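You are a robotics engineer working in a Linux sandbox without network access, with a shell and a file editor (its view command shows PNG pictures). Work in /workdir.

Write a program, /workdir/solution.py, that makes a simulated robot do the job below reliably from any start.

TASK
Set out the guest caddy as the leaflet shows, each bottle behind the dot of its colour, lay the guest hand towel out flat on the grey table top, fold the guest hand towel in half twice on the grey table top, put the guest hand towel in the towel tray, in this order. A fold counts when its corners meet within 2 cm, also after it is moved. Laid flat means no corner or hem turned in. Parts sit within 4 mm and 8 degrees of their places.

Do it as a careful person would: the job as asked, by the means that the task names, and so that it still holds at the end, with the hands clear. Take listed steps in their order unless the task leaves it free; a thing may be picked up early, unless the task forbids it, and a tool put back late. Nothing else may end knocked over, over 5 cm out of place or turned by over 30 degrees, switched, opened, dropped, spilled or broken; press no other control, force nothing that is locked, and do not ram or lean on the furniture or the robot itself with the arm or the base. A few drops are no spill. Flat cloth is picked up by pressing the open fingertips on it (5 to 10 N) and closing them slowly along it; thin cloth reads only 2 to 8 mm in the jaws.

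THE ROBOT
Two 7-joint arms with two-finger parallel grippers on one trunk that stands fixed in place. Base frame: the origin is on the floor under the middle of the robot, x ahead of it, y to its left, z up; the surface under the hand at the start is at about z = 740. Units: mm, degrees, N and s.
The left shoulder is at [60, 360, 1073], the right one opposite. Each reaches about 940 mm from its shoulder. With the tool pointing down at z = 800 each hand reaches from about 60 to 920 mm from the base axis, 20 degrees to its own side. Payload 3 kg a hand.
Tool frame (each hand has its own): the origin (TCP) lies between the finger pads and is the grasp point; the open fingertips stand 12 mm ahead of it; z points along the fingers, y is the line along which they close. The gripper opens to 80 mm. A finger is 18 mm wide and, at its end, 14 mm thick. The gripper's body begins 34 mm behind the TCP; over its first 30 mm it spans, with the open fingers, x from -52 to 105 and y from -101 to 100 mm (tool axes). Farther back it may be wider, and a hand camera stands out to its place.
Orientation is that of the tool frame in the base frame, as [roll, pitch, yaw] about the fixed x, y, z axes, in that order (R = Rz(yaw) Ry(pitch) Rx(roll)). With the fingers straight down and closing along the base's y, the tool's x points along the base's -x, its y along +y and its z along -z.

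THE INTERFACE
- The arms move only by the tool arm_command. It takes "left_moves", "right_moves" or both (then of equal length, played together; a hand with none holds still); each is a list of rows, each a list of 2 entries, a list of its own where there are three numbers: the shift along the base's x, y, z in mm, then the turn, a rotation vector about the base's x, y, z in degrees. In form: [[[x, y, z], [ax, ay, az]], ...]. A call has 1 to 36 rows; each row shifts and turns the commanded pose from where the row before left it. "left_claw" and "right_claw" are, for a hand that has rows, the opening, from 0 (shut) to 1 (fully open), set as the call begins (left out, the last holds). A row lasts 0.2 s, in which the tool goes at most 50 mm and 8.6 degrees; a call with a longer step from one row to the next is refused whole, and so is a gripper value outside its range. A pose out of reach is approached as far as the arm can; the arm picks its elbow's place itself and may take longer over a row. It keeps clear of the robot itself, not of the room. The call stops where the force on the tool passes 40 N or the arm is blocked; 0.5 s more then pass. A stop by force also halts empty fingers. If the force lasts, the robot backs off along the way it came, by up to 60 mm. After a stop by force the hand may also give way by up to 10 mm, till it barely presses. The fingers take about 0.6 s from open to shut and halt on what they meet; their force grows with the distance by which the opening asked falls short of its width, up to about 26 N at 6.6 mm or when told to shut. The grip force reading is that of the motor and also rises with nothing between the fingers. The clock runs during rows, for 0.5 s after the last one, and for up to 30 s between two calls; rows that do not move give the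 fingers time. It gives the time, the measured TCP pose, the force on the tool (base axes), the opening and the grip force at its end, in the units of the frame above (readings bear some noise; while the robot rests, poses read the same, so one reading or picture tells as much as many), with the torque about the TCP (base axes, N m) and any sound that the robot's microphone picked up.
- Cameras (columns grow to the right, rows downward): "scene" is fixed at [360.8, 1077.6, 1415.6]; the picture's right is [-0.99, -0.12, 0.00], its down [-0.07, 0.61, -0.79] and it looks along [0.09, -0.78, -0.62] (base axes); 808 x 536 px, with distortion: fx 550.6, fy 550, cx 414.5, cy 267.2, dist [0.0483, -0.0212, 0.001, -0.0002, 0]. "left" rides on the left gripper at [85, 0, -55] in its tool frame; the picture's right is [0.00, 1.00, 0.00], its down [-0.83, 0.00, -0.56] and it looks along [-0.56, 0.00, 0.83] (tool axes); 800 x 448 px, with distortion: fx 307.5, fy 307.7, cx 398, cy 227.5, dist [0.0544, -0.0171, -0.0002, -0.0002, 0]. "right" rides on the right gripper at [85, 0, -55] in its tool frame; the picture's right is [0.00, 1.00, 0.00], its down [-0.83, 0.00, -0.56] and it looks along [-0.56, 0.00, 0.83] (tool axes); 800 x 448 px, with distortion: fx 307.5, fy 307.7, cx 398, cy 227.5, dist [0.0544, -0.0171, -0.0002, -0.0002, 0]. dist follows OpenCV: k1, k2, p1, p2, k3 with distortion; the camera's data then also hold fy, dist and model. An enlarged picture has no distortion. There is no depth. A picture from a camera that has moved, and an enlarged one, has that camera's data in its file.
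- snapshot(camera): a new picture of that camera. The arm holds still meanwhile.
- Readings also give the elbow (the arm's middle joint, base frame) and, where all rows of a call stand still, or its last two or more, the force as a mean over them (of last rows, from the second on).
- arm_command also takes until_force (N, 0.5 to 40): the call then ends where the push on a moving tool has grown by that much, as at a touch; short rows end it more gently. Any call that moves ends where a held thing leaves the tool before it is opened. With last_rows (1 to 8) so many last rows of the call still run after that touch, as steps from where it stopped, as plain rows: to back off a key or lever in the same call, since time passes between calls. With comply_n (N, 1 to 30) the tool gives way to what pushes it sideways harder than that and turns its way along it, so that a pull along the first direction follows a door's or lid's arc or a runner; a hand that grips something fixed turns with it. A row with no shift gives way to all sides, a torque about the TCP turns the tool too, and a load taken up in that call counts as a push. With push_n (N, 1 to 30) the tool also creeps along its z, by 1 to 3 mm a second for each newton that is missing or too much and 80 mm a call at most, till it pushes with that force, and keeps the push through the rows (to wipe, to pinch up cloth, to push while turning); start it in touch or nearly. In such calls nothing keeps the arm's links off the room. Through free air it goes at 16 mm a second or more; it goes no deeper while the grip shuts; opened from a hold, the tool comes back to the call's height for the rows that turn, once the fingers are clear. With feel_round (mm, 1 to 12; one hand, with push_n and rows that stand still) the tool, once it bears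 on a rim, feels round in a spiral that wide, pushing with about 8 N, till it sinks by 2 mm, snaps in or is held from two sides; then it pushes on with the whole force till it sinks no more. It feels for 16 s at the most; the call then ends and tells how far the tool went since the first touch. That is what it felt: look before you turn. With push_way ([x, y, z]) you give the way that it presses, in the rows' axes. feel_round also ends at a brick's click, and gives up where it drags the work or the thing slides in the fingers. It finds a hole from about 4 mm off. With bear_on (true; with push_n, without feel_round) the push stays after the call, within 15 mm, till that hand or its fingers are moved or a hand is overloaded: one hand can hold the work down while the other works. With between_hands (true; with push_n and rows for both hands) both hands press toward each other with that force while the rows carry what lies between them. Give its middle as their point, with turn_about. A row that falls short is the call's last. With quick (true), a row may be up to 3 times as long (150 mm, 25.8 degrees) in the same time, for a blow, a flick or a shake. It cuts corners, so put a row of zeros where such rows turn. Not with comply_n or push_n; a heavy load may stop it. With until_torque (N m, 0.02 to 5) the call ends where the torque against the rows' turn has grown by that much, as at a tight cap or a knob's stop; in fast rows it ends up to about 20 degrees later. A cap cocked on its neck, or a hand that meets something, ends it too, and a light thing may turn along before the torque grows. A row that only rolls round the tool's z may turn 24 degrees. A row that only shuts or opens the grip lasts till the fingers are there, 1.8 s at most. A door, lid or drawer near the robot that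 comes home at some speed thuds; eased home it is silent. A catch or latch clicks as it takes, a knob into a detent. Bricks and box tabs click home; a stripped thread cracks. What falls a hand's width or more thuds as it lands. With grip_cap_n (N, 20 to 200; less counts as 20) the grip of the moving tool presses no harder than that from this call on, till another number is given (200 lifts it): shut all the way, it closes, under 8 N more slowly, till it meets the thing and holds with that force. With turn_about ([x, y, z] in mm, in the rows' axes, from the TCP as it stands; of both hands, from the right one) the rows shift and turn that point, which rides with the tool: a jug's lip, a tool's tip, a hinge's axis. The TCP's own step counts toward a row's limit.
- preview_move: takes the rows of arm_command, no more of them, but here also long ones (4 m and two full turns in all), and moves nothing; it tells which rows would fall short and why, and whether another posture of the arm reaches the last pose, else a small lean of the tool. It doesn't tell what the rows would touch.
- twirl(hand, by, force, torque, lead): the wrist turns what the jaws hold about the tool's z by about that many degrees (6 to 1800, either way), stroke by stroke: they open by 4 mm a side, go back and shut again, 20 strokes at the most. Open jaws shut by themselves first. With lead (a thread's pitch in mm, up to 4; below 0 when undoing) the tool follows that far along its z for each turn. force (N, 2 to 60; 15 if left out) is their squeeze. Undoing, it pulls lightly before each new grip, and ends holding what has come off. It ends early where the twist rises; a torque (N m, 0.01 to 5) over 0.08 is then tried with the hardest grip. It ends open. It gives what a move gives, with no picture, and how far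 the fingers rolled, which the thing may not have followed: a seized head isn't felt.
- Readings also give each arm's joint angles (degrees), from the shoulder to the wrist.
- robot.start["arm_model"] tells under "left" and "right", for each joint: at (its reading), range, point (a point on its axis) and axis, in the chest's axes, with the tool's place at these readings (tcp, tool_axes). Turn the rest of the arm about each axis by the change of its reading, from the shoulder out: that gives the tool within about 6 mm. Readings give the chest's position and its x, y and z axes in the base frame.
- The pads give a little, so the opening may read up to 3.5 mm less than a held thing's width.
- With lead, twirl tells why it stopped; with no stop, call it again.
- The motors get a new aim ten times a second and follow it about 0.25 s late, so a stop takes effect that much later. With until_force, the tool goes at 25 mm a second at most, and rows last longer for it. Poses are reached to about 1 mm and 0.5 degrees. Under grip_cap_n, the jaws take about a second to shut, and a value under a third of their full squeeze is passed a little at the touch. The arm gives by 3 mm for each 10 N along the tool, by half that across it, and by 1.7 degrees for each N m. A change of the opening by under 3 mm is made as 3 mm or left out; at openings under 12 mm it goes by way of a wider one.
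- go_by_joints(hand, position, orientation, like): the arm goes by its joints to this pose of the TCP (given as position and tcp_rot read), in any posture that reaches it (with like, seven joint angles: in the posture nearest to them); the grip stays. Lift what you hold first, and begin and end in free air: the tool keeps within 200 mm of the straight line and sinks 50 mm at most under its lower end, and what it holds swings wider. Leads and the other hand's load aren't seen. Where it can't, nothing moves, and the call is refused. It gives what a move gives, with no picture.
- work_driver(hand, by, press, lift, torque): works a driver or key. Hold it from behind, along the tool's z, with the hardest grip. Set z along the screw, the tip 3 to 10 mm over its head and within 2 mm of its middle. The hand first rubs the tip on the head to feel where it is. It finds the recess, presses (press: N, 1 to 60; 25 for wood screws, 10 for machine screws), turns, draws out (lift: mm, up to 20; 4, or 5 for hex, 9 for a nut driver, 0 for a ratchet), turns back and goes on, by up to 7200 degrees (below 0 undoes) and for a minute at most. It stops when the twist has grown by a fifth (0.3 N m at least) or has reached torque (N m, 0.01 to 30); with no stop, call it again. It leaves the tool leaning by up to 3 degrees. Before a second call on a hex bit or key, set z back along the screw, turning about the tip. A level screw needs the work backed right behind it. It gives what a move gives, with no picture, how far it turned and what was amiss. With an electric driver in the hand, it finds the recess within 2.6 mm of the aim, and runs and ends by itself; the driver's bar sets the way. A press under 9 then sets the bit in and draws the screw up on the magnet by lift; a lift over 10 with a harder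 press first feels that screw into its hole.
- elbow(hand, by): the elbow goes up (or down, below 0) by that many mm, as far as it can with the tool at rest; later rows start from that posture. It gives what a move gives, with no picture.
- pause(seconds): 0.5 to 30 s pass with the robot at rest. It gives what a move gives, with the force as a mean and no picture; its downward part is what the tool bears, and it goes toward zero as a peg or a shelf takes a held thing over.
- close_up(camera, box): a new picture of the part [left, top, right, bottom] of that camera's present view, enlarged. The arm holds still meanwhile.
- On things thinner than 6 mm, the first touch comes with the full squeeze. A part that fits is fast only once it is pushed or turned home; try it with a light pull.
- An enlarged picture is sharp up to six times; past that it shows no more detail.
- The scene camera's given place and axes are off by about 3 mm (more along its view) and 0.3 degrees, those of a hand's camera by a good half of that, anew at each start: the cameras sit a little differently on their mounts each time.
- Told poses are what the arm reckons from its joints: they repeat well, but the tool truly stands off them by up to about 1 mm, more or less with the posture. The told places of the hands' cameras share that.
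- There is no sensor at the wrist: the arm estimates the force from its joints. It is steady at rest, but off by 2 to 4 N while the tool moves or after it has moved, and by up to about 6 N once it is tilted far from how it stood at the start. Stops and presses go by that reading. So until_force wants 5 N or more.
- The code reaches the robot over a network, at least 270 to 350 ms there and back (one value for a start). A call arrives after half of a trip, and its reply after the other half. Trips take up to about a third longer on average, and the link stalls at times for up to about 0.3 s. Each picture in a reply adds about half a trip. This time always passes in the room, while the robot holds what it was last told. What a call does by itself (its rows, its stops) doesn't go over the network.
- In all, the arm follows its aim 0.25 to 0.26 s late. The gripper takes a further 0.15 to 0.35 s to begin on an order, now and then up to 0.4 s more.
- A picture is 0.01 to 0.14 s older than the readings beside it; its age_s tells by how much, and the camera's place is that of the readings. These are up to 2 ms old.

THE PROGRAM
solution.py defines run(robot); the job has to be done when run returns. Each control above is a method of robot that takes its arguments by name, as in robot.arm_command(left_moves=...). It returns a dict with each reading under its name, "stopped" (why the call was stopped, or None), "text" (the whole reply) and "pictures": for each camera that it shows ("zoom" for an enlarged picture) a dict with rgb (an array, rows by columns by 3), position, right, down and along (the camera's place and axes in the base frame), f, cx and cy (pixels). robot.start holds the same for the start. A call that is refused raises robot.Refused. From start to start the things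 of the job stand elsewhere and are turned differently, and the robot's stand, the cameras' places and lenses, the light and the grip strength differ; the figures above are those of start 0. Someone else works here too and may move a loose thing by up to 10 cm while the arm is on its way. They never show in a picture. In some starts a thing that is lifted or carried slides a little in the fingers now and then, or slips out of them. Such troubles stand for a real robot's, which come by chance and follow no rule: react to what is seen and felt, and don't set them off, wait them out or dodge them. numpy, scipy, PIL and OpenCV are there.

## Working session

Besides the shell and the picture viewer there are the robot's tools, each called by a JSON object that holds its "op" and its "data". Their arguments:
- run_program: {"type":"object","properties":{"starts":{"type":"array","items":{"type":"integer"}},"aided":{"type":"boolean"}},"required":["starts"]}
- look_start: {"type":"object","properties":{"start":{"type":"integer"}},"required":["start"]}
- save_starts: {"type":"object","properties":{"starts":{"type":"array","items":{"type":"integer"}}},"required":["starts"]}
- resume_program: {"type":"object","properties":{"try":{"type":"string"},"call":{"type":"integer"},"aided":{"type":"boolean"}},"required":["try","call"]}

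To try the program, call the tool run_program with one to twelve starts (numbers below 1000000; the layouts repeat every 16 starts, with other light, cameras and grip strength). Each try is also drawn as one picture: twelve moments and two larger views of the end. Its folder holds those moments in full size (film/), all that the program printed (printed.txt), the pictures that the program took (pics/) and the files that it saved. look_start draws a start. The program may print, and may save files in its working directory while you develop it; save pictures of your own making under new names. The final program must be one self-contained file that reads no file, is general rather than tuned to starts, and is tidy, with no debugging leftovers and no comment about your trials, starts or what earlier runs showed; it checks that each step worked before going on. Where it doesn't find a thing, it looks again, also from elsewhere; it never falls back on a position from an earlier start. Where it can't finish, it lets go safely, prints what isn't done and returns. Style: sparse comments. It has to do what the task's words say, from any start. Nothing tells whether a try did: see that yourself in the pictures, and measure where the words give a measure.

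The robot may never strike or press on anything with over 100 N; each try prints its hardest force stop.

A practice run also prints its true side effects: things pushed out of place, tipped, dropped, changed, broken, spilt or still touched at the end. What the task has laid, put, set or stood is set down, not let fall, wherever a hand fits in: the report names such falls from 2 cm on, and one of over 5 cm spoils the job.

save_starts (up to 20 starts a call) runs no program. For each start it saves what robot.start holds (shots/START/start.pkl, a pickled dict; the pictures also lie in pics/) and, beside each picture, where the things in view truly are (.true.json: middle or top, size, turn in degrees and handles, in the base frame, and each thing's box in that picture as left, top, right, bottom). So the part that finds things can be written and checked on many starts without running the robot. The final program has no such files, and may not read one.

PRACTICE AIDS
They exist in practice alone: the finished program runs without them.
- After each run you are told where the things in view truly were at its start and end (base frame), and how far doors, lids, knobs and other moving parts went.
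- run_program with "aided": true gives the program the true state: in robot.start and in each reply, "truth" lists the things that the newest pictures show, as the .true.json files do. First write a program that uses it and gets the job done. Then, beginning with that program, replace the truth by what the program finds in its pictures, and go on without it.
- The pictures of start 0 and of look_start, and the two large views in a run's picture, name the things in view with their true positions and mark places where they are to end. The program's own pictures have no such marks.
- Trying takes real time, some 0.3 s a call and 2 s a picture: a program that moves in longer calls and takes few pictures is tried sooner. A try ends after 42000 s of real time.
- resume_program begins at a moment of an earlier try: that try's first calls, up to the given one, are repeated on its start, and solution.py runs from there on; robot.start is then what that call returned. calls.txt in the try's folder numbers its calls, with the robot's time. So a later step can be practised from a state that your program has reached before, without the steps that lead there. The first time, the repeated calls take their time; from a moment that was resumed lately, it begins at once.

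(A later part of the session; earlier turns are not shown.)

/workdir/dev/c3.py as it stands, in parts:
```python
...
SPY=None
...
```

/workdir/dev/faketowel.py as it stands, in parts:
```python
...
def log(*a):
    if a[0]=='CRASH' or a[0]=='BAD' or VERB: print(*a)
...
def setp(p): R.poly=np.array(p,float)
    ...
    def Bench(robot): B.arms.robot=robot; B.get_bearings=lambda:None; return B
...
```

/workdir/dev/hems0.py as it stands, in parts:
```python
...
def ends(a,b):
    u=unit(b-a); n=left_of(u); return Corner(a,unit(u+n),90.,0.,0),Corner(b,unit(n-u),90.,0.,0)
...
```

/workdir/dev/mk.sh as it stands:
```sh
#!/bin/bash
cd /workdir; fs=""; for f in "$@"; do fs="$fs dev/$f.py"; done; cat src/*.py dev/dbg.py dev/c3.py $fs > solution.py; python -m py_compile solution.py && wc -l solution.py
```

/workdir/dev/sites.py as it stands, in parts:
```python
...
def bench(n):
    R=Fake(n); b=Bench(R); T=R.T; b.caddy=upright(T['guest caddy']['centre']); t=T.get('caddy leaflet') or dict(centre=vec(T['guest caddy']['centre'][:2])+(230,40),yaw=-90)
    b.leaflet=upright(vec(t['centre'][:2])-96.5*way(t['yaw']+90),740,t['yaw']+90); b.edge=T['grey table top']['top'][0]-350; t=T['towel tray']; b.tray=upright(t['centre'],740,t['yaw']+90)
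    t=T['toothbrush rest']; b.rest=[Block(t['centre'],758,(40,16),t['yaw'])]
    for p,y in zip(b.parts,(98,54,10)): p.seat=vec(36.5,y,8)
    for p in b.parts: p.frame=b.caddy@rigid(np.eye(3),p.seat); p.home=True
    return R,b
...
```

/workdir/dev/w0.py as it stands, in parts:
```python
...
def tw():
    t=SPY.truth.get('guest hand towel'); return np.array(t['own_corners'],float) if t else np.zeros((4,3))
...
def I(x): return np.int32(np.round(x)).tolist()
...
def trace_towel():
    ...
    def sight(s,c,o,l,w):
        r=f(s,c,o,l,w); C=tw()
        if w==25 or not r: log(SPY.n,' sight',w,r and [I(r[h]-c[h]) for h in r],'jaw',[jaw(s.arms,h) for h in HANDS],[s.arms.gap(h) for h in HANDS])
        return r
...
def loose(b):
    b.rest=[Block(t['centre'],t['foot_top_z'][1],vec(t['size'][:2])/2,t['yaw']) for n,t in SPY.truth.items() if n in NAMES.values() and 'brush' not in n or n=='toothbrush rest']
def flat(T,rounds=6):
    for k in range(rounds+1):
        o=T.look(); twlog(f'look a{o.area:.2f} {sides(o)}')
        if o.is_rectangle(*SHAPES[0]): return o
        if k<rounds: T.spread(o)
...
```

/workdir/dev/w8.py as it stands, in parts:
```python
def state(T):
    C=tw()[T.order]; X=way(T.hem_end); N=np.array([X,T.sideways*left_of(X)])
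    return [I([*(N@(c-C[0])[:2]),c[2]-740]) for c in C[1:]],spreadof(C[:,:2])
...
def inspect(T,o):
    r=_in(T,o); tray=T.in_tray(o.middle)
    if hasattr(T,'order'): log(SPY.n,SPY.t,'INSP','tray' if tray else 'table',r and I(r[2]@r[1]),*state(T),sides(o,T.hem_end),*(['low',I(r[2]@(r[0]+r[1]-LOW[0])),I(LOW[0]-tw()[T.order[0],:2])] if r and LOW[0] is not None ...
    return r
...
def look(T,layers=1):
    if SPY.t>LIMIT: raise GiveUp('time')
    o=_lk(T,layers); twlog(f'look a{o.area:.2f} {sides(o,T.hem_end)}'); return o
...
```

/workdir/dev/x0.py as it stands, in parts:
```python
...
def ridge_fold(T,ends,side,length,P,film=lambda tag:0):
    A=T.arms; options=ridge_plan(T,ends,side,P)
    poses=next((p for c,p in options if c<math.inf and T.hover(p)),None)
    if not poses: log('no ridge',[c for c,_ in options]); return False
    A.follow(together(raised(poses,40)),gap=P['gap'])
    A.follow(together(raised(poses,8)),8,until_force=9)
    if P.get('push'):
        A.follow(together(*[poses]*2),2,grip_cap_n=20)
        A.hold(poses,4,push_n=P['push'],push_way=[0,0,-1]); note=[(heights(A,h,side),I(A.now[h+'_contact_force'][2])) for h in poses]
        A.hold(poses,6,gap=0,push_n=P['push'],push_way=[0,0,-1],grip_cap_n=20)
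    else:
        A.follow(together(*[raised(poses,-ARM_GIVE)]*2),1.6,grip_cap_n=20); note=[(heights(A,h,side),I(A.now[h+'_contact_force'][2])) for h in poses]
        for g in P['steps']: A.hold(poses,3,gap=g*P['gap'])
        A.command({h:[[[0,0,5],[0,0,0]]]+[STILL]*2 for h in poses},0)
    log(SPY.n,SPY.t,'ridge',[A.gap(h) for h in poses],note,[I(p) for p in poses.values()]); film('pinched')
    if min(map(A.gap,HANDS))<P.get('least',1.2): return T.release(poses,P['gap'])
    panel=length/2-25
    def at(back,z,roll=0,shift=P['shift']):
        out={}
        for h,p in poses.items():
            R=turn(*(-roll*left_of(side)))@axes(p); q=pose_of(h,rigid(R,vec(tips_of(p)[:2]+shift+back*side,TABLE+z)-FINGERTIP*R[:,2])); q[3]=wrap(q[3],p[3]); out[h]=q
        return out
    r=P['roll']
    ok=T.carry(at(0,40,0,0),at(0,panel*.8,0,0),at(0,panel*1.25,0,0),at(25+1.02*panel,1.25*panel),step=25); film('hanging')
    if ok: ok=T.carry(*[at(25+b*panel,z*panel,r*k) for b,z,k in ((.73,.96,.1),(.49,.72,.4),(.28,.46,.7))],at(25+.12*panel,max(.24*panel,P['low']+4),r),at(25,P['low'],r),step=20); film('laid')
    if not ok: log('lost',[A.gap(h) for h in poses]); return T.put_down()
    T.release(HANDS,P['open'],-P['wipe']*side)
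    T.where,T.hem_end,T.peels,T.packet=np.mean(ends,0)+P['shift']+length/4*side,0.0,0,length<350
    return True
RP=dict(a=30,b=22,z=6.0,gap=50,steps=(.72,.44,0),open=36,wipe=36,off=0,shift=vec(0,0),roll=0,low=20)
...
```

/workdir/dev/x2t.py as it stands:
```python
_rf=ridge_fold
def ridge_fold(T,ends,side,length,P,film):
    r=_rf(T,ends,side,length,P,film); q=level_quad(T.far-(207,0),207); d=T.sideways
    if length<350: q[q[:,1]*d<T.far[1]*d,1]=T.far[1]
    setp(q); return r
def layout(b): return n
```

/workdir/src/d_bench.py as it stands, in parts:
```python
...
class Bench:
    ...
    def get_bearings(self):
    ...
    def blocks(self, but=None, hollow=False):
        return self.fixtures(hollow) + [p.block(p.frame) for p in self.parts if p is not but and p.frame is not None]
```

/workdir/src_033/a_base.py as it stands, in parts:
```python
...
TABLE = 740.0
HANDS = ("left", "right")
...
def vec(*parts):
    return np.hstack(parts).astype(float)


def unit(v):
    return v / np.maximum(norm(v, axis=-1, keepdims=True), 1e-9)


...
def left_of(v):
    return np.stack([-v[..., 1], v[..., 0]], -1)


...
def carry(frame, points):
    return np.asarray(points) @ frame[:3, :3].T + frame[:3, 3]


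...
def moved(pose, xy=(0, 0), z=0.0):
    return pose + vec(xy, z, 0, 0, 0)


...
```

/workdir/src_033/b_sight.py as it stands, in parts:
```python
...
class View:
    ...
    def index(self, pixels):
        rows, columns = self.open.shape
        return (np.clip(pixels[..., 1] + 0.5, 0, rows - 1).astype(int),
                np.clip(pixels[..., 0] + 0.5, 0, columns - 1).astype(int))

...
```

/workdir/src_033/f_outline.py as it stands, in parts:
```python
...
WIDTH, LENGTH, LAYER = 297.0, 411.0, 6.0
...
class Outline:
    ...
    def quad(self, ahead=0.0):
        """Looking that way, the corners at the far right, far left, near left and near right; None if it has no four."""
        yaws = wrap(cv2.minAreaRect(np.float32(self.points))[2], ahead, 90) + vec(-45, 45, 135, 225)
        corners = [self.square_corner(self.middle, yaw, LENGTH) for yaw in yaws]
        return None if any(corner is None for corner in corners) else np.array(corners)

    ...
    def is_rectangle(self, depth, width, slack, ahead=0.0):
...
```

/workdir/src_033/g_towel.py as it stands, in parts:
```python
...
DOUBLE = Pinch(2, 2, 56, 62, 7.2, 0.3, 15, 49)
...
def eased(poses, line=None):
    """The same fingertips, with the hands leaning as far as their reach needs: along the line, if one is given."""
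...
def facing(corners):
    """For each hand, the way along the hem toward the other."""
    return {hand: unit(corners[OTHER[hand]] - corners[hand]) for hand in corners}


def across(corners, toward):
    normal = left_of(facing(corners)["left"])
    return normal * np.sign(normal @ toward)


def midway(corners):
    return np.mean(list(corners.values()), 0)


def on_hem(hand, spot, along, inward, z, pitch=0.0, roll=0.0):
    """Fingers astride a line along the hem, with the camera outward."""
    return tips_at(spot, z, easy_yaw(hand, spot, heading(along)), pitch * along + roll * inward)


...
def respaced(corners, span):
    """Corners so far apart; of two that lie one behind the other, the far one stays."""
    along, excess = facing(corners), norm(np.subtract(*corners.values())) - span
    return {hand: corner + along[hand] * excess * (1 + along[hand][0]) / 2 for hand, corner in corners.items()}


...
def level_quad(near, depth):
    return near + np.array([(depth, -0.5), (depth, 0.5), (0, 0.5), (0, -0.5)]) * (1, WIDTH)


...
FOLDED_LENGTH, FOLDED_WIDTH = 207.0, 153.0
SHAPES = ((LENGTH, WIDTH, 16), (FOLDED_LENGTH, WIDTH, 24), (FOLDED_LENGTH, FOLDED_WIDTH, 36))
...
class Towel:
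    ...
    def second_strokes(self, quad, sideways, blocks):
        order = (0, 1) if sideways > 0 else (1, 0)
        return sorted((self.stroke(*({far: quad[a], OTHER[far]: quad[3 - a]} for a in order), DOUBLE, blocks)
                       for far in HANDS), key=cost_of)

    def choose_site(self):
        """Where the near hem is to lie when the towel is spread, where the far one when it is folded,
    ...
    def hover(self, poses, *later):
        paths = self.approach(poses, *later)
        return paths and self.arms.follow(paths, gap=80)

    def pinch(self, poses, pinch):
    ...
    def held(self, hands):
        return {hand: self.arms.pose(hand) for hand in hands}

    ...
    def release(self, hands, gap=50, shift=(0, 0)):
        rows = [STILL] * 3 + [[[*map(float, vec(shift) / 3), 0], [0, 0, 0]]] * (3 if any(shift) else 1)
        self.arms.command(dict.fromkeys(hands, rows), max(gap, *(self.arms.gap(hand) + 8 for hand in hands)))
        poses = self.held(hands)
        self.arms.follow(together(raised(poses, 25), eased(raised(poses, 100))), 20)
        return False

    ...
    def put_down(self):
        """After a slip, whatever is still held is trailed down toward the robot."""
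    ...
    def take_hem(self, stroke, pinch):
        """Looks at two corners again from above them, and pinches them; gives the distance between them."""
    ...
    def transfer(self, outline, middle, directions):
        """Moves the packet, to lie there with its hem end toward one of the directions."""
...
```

View /workdir/dev/a.png

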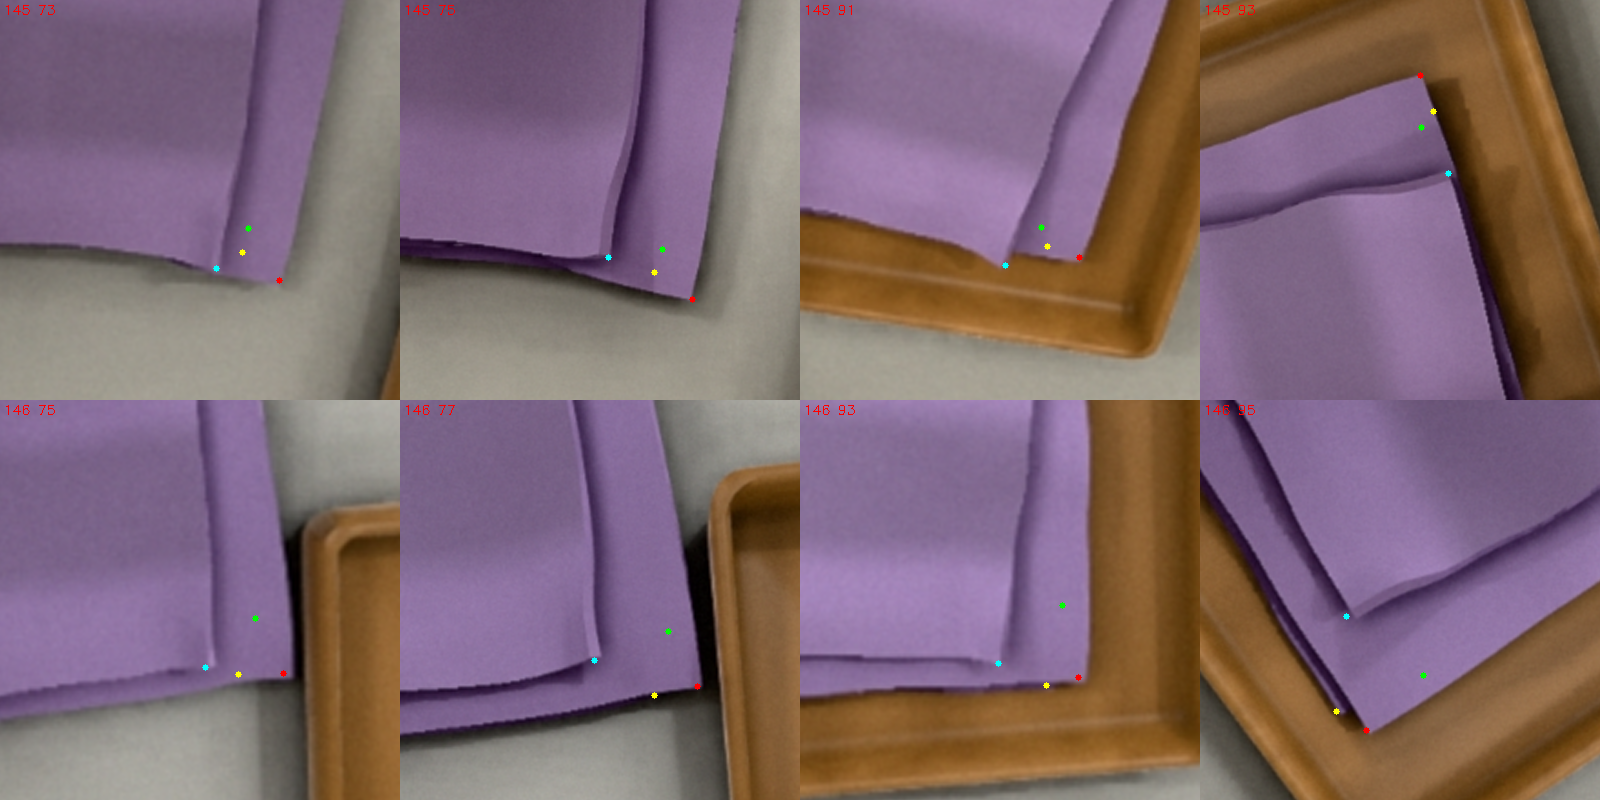

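```bash
cd /workdir; python - <<'E'
s=open('dev/x0.py').read()
a=s.index("    ok=T.carry(at(0,40,0,0)"); b=s.index("    if not ok: log('lost'")
s=s[:a]+"""    hang=length/2-12; knee=hang-P['dip']; kb=25+1.05*(knee-14)
    ok=T.carry(at(0,40,0,0),at(0,hang*.75,0,0),at(0,hang+25,0,0),at(kb+P['run']+10,hang+25),at(kb+P['run'],hang+12),step=30)
    if ok: ok=T.carry(at(kb,knee),step=P['pace']); film('touched')
    if ok: ok=T.carry(at(25,14),step=25)
"""+s[b:]
s+='''
def fold_z(T,o,P,film):
    A=T.arms; pinch=DOUBLE._replace(**P['pinch']); strokes=T.second_strokes(o.quad(),-T.sideways,T.bench.blocks())
    stroke=next((s for s in strokes if s.cost<math.inf and T.hover(s.picks)),None)
    if not stroke: log('no stroke',[s.cost for s in strokes]); return False
    span=T.take_hem(stroke,pinch)
    if not span: return False
    film('pinched'); starts=stroke.starts; onward=across(starts,midway(stroke.targets)-midway(starts)); low=TABLE+P['low']
    def over(corners,u,z):
        along=facing(corners); poses={h:on_hem(h,corners[h]+pinch.from_side*along[h]+u*onward,along[h],onward,z,stroke.pitches[h]) for h in HANDS}
        return eased(poses,onward) if z>low+30 and not P.get('stiff') else poses
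    S=respaced(starts,span-2); hang=WIDTH-pinch.in_jaws; knee=hang-P['dip']; u0=-10; u1=u0+P['run']; u2=u1+1.05*(knee-122); flap=WIDTH/2-pinch.in_jaws
    ok=T.carry({h:moved(p,10*onward,40) for h,p in T.held(HANDS).items()},over(S,80,TABLE+190),over(S,80,TABLE+hang+30),over(S,u0-10,TABLE+hang+30),over(S,u0,TABLE+hang+14),step=30); film('hanging')
    if ok: ok=T.carry(over(S,u1,TABLE+knee),step=P['pace']) and T.carry(over(S,u2,TABLE+122)); film('landed')
    if not ok: log('lost'); return T.put_down()
    targets={h:S[h]+(u2-140)*onward for h in HANDS}
    def arc(along,up): return over({h:c-(4,0)+P['aim']*onward for h,c in respaced(targets,span-2).items()},WIDTH/2-along*flap,low+up*flap)
    for within in (60,25):
        seen=T.sight(targets,-onward,2,within); log('   seen',seen and [I(seen[h]-targets[h]) for h in HANDS]); targets=seen or targets; onward=across(targets,onward)
        if not T.carry(*((arc(.4,.8),arc(.64,.5),arc(.82,.25)) if within>25 else (arc(.95,.06),arc(1,0),arc(1,0))),step=25 if within>25 else 15): log('lost'); return T.put_down()
    film('over')
    T.release(HANDS,pinch.gap+6); T.where,T.hem_end,T.peels,T.packet=midway(targets)+75*onward,0.0,0,True
    return True
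'''
open('dev/x0.py','w').write(s)
E
cat > dev/x3.py <<'E'
LIMIT=200
@guarded
def run(robot):
    trace_towel(); b=Bench(robot); b.get_bearings(); loose(b); T=Towel(b); A=b.arms; L=layout(b); k=[0,1,2,3,6,7,9,10,11,12,14,15,4,5,8,13].index(L)
    T.choose_site(); s=T.sideways
    o=flat(T,2)
    if not o: return
    globals()['LIMIT']=400
    C=tw(); i=np.argsort(C[:,0]); B,F=(sorted(j,key=lambda k:-C[k,1]*s) for j in(i[:2],i[2:]))
    q=o.quad(); ends=np.array([(q[0]+q[3])/2,(q[1]+q[2])/2]); side=-left_of(unit(ends[1]-ends[0]))
    P=dict(RP,a=22,b=22,z=2,gap=50,off=[3,7][k%2],dip=[25,40][k//2%2],run=[110,160][k//2%2],pace=[20,45,20][k%3],shift=T.far-(FOLDED_LENGTH,0)-ends.mean(0))
    log('P1 L',L,[P[n] for n in('off','dip','run','pace')],'mid',I(ends.mean(0)-C[:,:2].mean(0)))
    order=[B[0],F[0],F[1],B[1]]
    def film(tag):
        if tag=='pinched' and order[0]==B[0]: return
        b.eyes.look('left'); C=tw()[order]; log('   ',tag,[I((c-C[0])*(1,s,1)) for c in C[1:]],I(C[0]))
    if not ridge_fold(T,ends,side,LENGTH,P,film): return
    o=T.look(2); C=tw()[order]; f=vec(1,s,1); log(SPY.n,SPY.t,'ERR1',I((C[1]-C[0])*f),I((C[2]-C[3])*f),o.is_rectangle(*SHAPES[1]))
    if not o.is_rectangle(*SHAPES[1]): return
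    T.order=order=[order[2],order[3],order[0],order[1]]
    P=dict(pinch={},low=[30,24][k%2],aim=0,dip=[25,40][k//3%2],run=[100,140][k//3%2],pace=[20,45][k//6%2]); log('P2',P)
    for _ in range(2):
        if fold_z(T,o,P,film): break
        o=T.look(2)
        if not o.is_rectangle(*SHAPES[1]): return
    else: return
    o=T.look(4); T.inspect(o); log(SPY.n,SPY.t,'ERR2',*state(T))
    if SPY.t>240 or not o.is_rectangle(*SHAPES[2]): return
    tray=b.tray[:2]
    if T.transfer(o,tray[:,3],[tray[:,0],-tray[:,0]]): o=T.look(4); T.inspect(o); log(SPY.n,SPY.t,'ERR3',*state(T))
E
cat >> dev/x2t.py <<'E'
_fz=fold_z
def fold_z(T,o,P,film):
    def f(tag):
        if tag=='landed': q=level_quad(T.far-(207,0),207); d=T.sideways; q[:,1]=np.where(q[:,1]*d>T.far[1]*d,q[:,1]-60*d,q[:,1]+90*d); setp(q)
    return _fz(T,o,P,f)
E
dev/mk.sh w0 w8 x0 x3; cd dev; timeout 560 python faketowel.py w0.py,w8.py,x0.py,x3.py,x2t.py 6 11 14 0 -v 2>&1 | cut -c1-250 | grep -v -E "look a|hems|gauge|pinch ->|draw_t|choose"
```

```text
2553 solution.py
layout 6
   lay short
P1 L 6 [3, 25, 110, 45] mid [-1, 1]
32 0.0 ridge [11, 11] [([0.2, 0.2], 0), ([0.2, 0.2], 0)] [[624, 151, 754, -90, 0, 0], [623, -105, 754, 90, 0, 0]]
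    touched [[411, 0, 0], [411, -297, 0], [0, -297, 0]] [416, 170, 743]
41 0.0 ERR1 [207, 0, 0] [207, 0, 0] True
P2 {'pinch': {}, 'low': 30, 'aim': 0, 'dip': 40, 'run': 140, 'pace': 20}
   seen [[6, 21], [1, 24]]
60  sight 25 [[1, 0], [-3, 0]] jaw [[], []] [11, 11]
   seen [[1, 0], [-3, 0]]
70 0.0 INSP table None [[-207, 0, 3], [-207, 147, 3], [0, 147, 3]] 254 [197, 141, 197, 141]
70 0.0 ERR2 [[-207, 0, 3], [-207, 147, 3], [0, 147, 3]] 254
BAD ['run', 'transfer', 'carry'] left [686.5 370.  786.  -64.    0.    0. ] 544 -20
84 0.0 transfer -> True   
92 0.0 INSP table None [[-192, 78, 3], [-137, 214, 3], [55, 136, 3]] 254 [198, 141, 198, 141]
92 0.0 ERR3 [[-192, 78, 3], [-137, 214, 3], [55, 136, 3]] 254
  t 330
layout 11
   lay short
P1 L 11 [3, 25, 110, 20] mid [-1, 2]
32 0.0 ridge [11, 11] [([0.2, 0.2], 0), ([0.2, 0.2], 0)] [[590, 85, 754, -90, 0, 0], [590, -170, 754, 90, 0, 0]]
    touched [[411, 0, 0], [411, -297, 0], [0, -297, 0]] [382, 104, 743]
41 0.0 ERR1 [207, 0, 0] [207, 0, 0] True
P2 {'pinch': {}, 'low': 30, 'aim': 0, 'dip': 25, 'run': 100, 'pace': 45}
   seen [[-1, -2], [4, -5]]
60  sight 25 [[-4, 0], [1, 0]] jaw [[], []] [11, 11]
60  sight 25 [[-4, 0], [1, 0]] jaw [[], []] [11, 11]
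   seen [[-4, 0], [1, 0]]
70 0.0 INSP table None [[-207, 0, 3], [-207, 147, 3], [0, 147, 3]] 254 [197, 141, 197, 141]
70 0.0 ERR2 [[-207, 0, 3], [-207, 147, 3], [0, 147, 3]] 254
BAD ['run', 'transfer', 'carry'] left [ 618.3  282.1  786.  -109.     0.     0. ] 482 -56
84 0.0 transfer -> True   
84 0.0 transfer -> True   
92 0.0 INSP table None [[-191, -81, 3], [-248, 54, 3], [-57, 135, 3]] 254 [197, 141, 197, 141]
92 0.0 ERR3 [[-191, -81, 3], [-248, 54, 3], [-57, 135, 3]] 254
  t 335
layout 14
   lay short
P1 L 14 [3, 40, 160, 45] mid [-4, 1]
33 0.0 ridge [11, 11] [([0.2, 0.2], 0), ([0.2, 0.2], 0)] [[575, 364, 754, -90, 0, 0], [575, 109, 754, 90, 0, 0]]
BAD ['ridge_fold', 'ridge_fold', 'carry'] right [707.2  67.6 970.5  89.9   0.    0. ] 696 11
    touched [[411, 0, 0], [411, -297, 0], [0, -297, 0]] [370, 384, 743]
42 0.0 ERR1 [207, 0, 0] [207, 0, 0] True
P2 {'pinch': {}, 'low': 30, 'aim': 0, 'dip': 40, 'run': 140, 'pace': 45}
   seen [[11, 21], [6, 23]]
62  sight 25 [[1, 0], [-3, 0]] jaw [[], []] [11, 11]
62  sight 25 [[1, 0], [-3, 0]] jaw [[], []] [11, 11]
62  sight 25 [[1, 0], [-3, 0]] jaw [[], []] [11, 11]
   seen [[1, 0], [-3, 0]]
71 0.0 INSP table None [[-207, 0, 3], [-207, 147, 3], [0, 147, 3]] 254 [197, 141, 197, 141]
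71 0.0 ERR2 [[-207, 0, 3], [-207, 147, 3], [0, 147, 3]] 254
BAD ['transfer', 'carry'] left [488.9 581.  786.  -57.    0.    0. ] 402 -39
85 0.0 transfer -> True   
85 0.0 transfer -> True   
85 0.0 transfer -> True   
91 0.0 INSP table None [[-181, 100, 3], [-110, 229, 3], [71, 129, 3]] 254 [197, 141, 197, 141]
91 0.0 ERR3 [[-181, 100, 3], [-110, 229, 3], [71, 129, 3]] 254
  t 337
layout 0
   lay short
P1 L 0 [3, 25, 110, 20] mid [1, 1]
34 0.0 ridge [11, 11] [([0.2, 0.2], 0), ([1.1, 1.1], 0)] [[574, 414, 754, -90, 0, 0], [574, 159, 755, 90, 0, 6]]
    touched [[411, 0, 0], [411, -297, 0], [0, -297, 0]] [364, 434, 743]
BAD ['ridge_fold', 'ridge_fold', 'release'] left [349.  373.1 778.5 -90.    0.   -0. ] 219 -48
43 0.0 ERR1 [207, 0, 0] [207, 0, 0] True
P2 {'pinch': {}, 'low': 30, 'aim': 0, 'dip': 25, 'run': 100, 'pace': 20}
no stroke [inf, inf]
no stroke [inf, inf]
  t 207
```

```bash
cd /workdir; sed -i 's/T.choose_site(); s=T.sideways/T.choose_site(); s=T.sideways=-T.sideways/' dev/x3.py; dev/mk.sh w0 w8 x0 x3; cd dev; timeout 560 python faketowel.py w0.py,w8.py,x0.py,x3.py,x2t.py 0 11 -v 2>&1 | cut -c1-250 | grep -E "BAD|ERR|CRASH|no |Error"
```

```text
2553 solution.py
BAD ['ridge_fold', 'ridge_fold', 'release'] left [349.  373.1 778.5 -90.    0.   -0. ] 219 -48
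43 0.0 ERR1 [207, 0, 0] [207, 0, 0] True
72 0.0 ERR2 [[-207, 0, 3], [-207, 147, 3], [0, 147, 3]] 254
BAD ['run', 'transfer', 'carry'] left [542.5 594.  786.  -90.    0.    0. ] 455 -71
92 0.0 ERR3 [[-206, -14, 3], [-217, 132, 3], [-10, 147, 3]] 254
41 0.0 ERR1 [207, 0, 0] [207, 0, 0] True
70 0.0 ERR2 [[-207, 0, 3], [-207, 147, 3], [0, 147, 3]] 254
BAD ['run', 'transfer', 'carry'] left [ 617.2  279.5  786.  -117.     0.     0. ] 482 -64
92 0.0 ERR3 [[-191, 81, 3], [-133, 216, 3], [57, 135, 3]] 254
```

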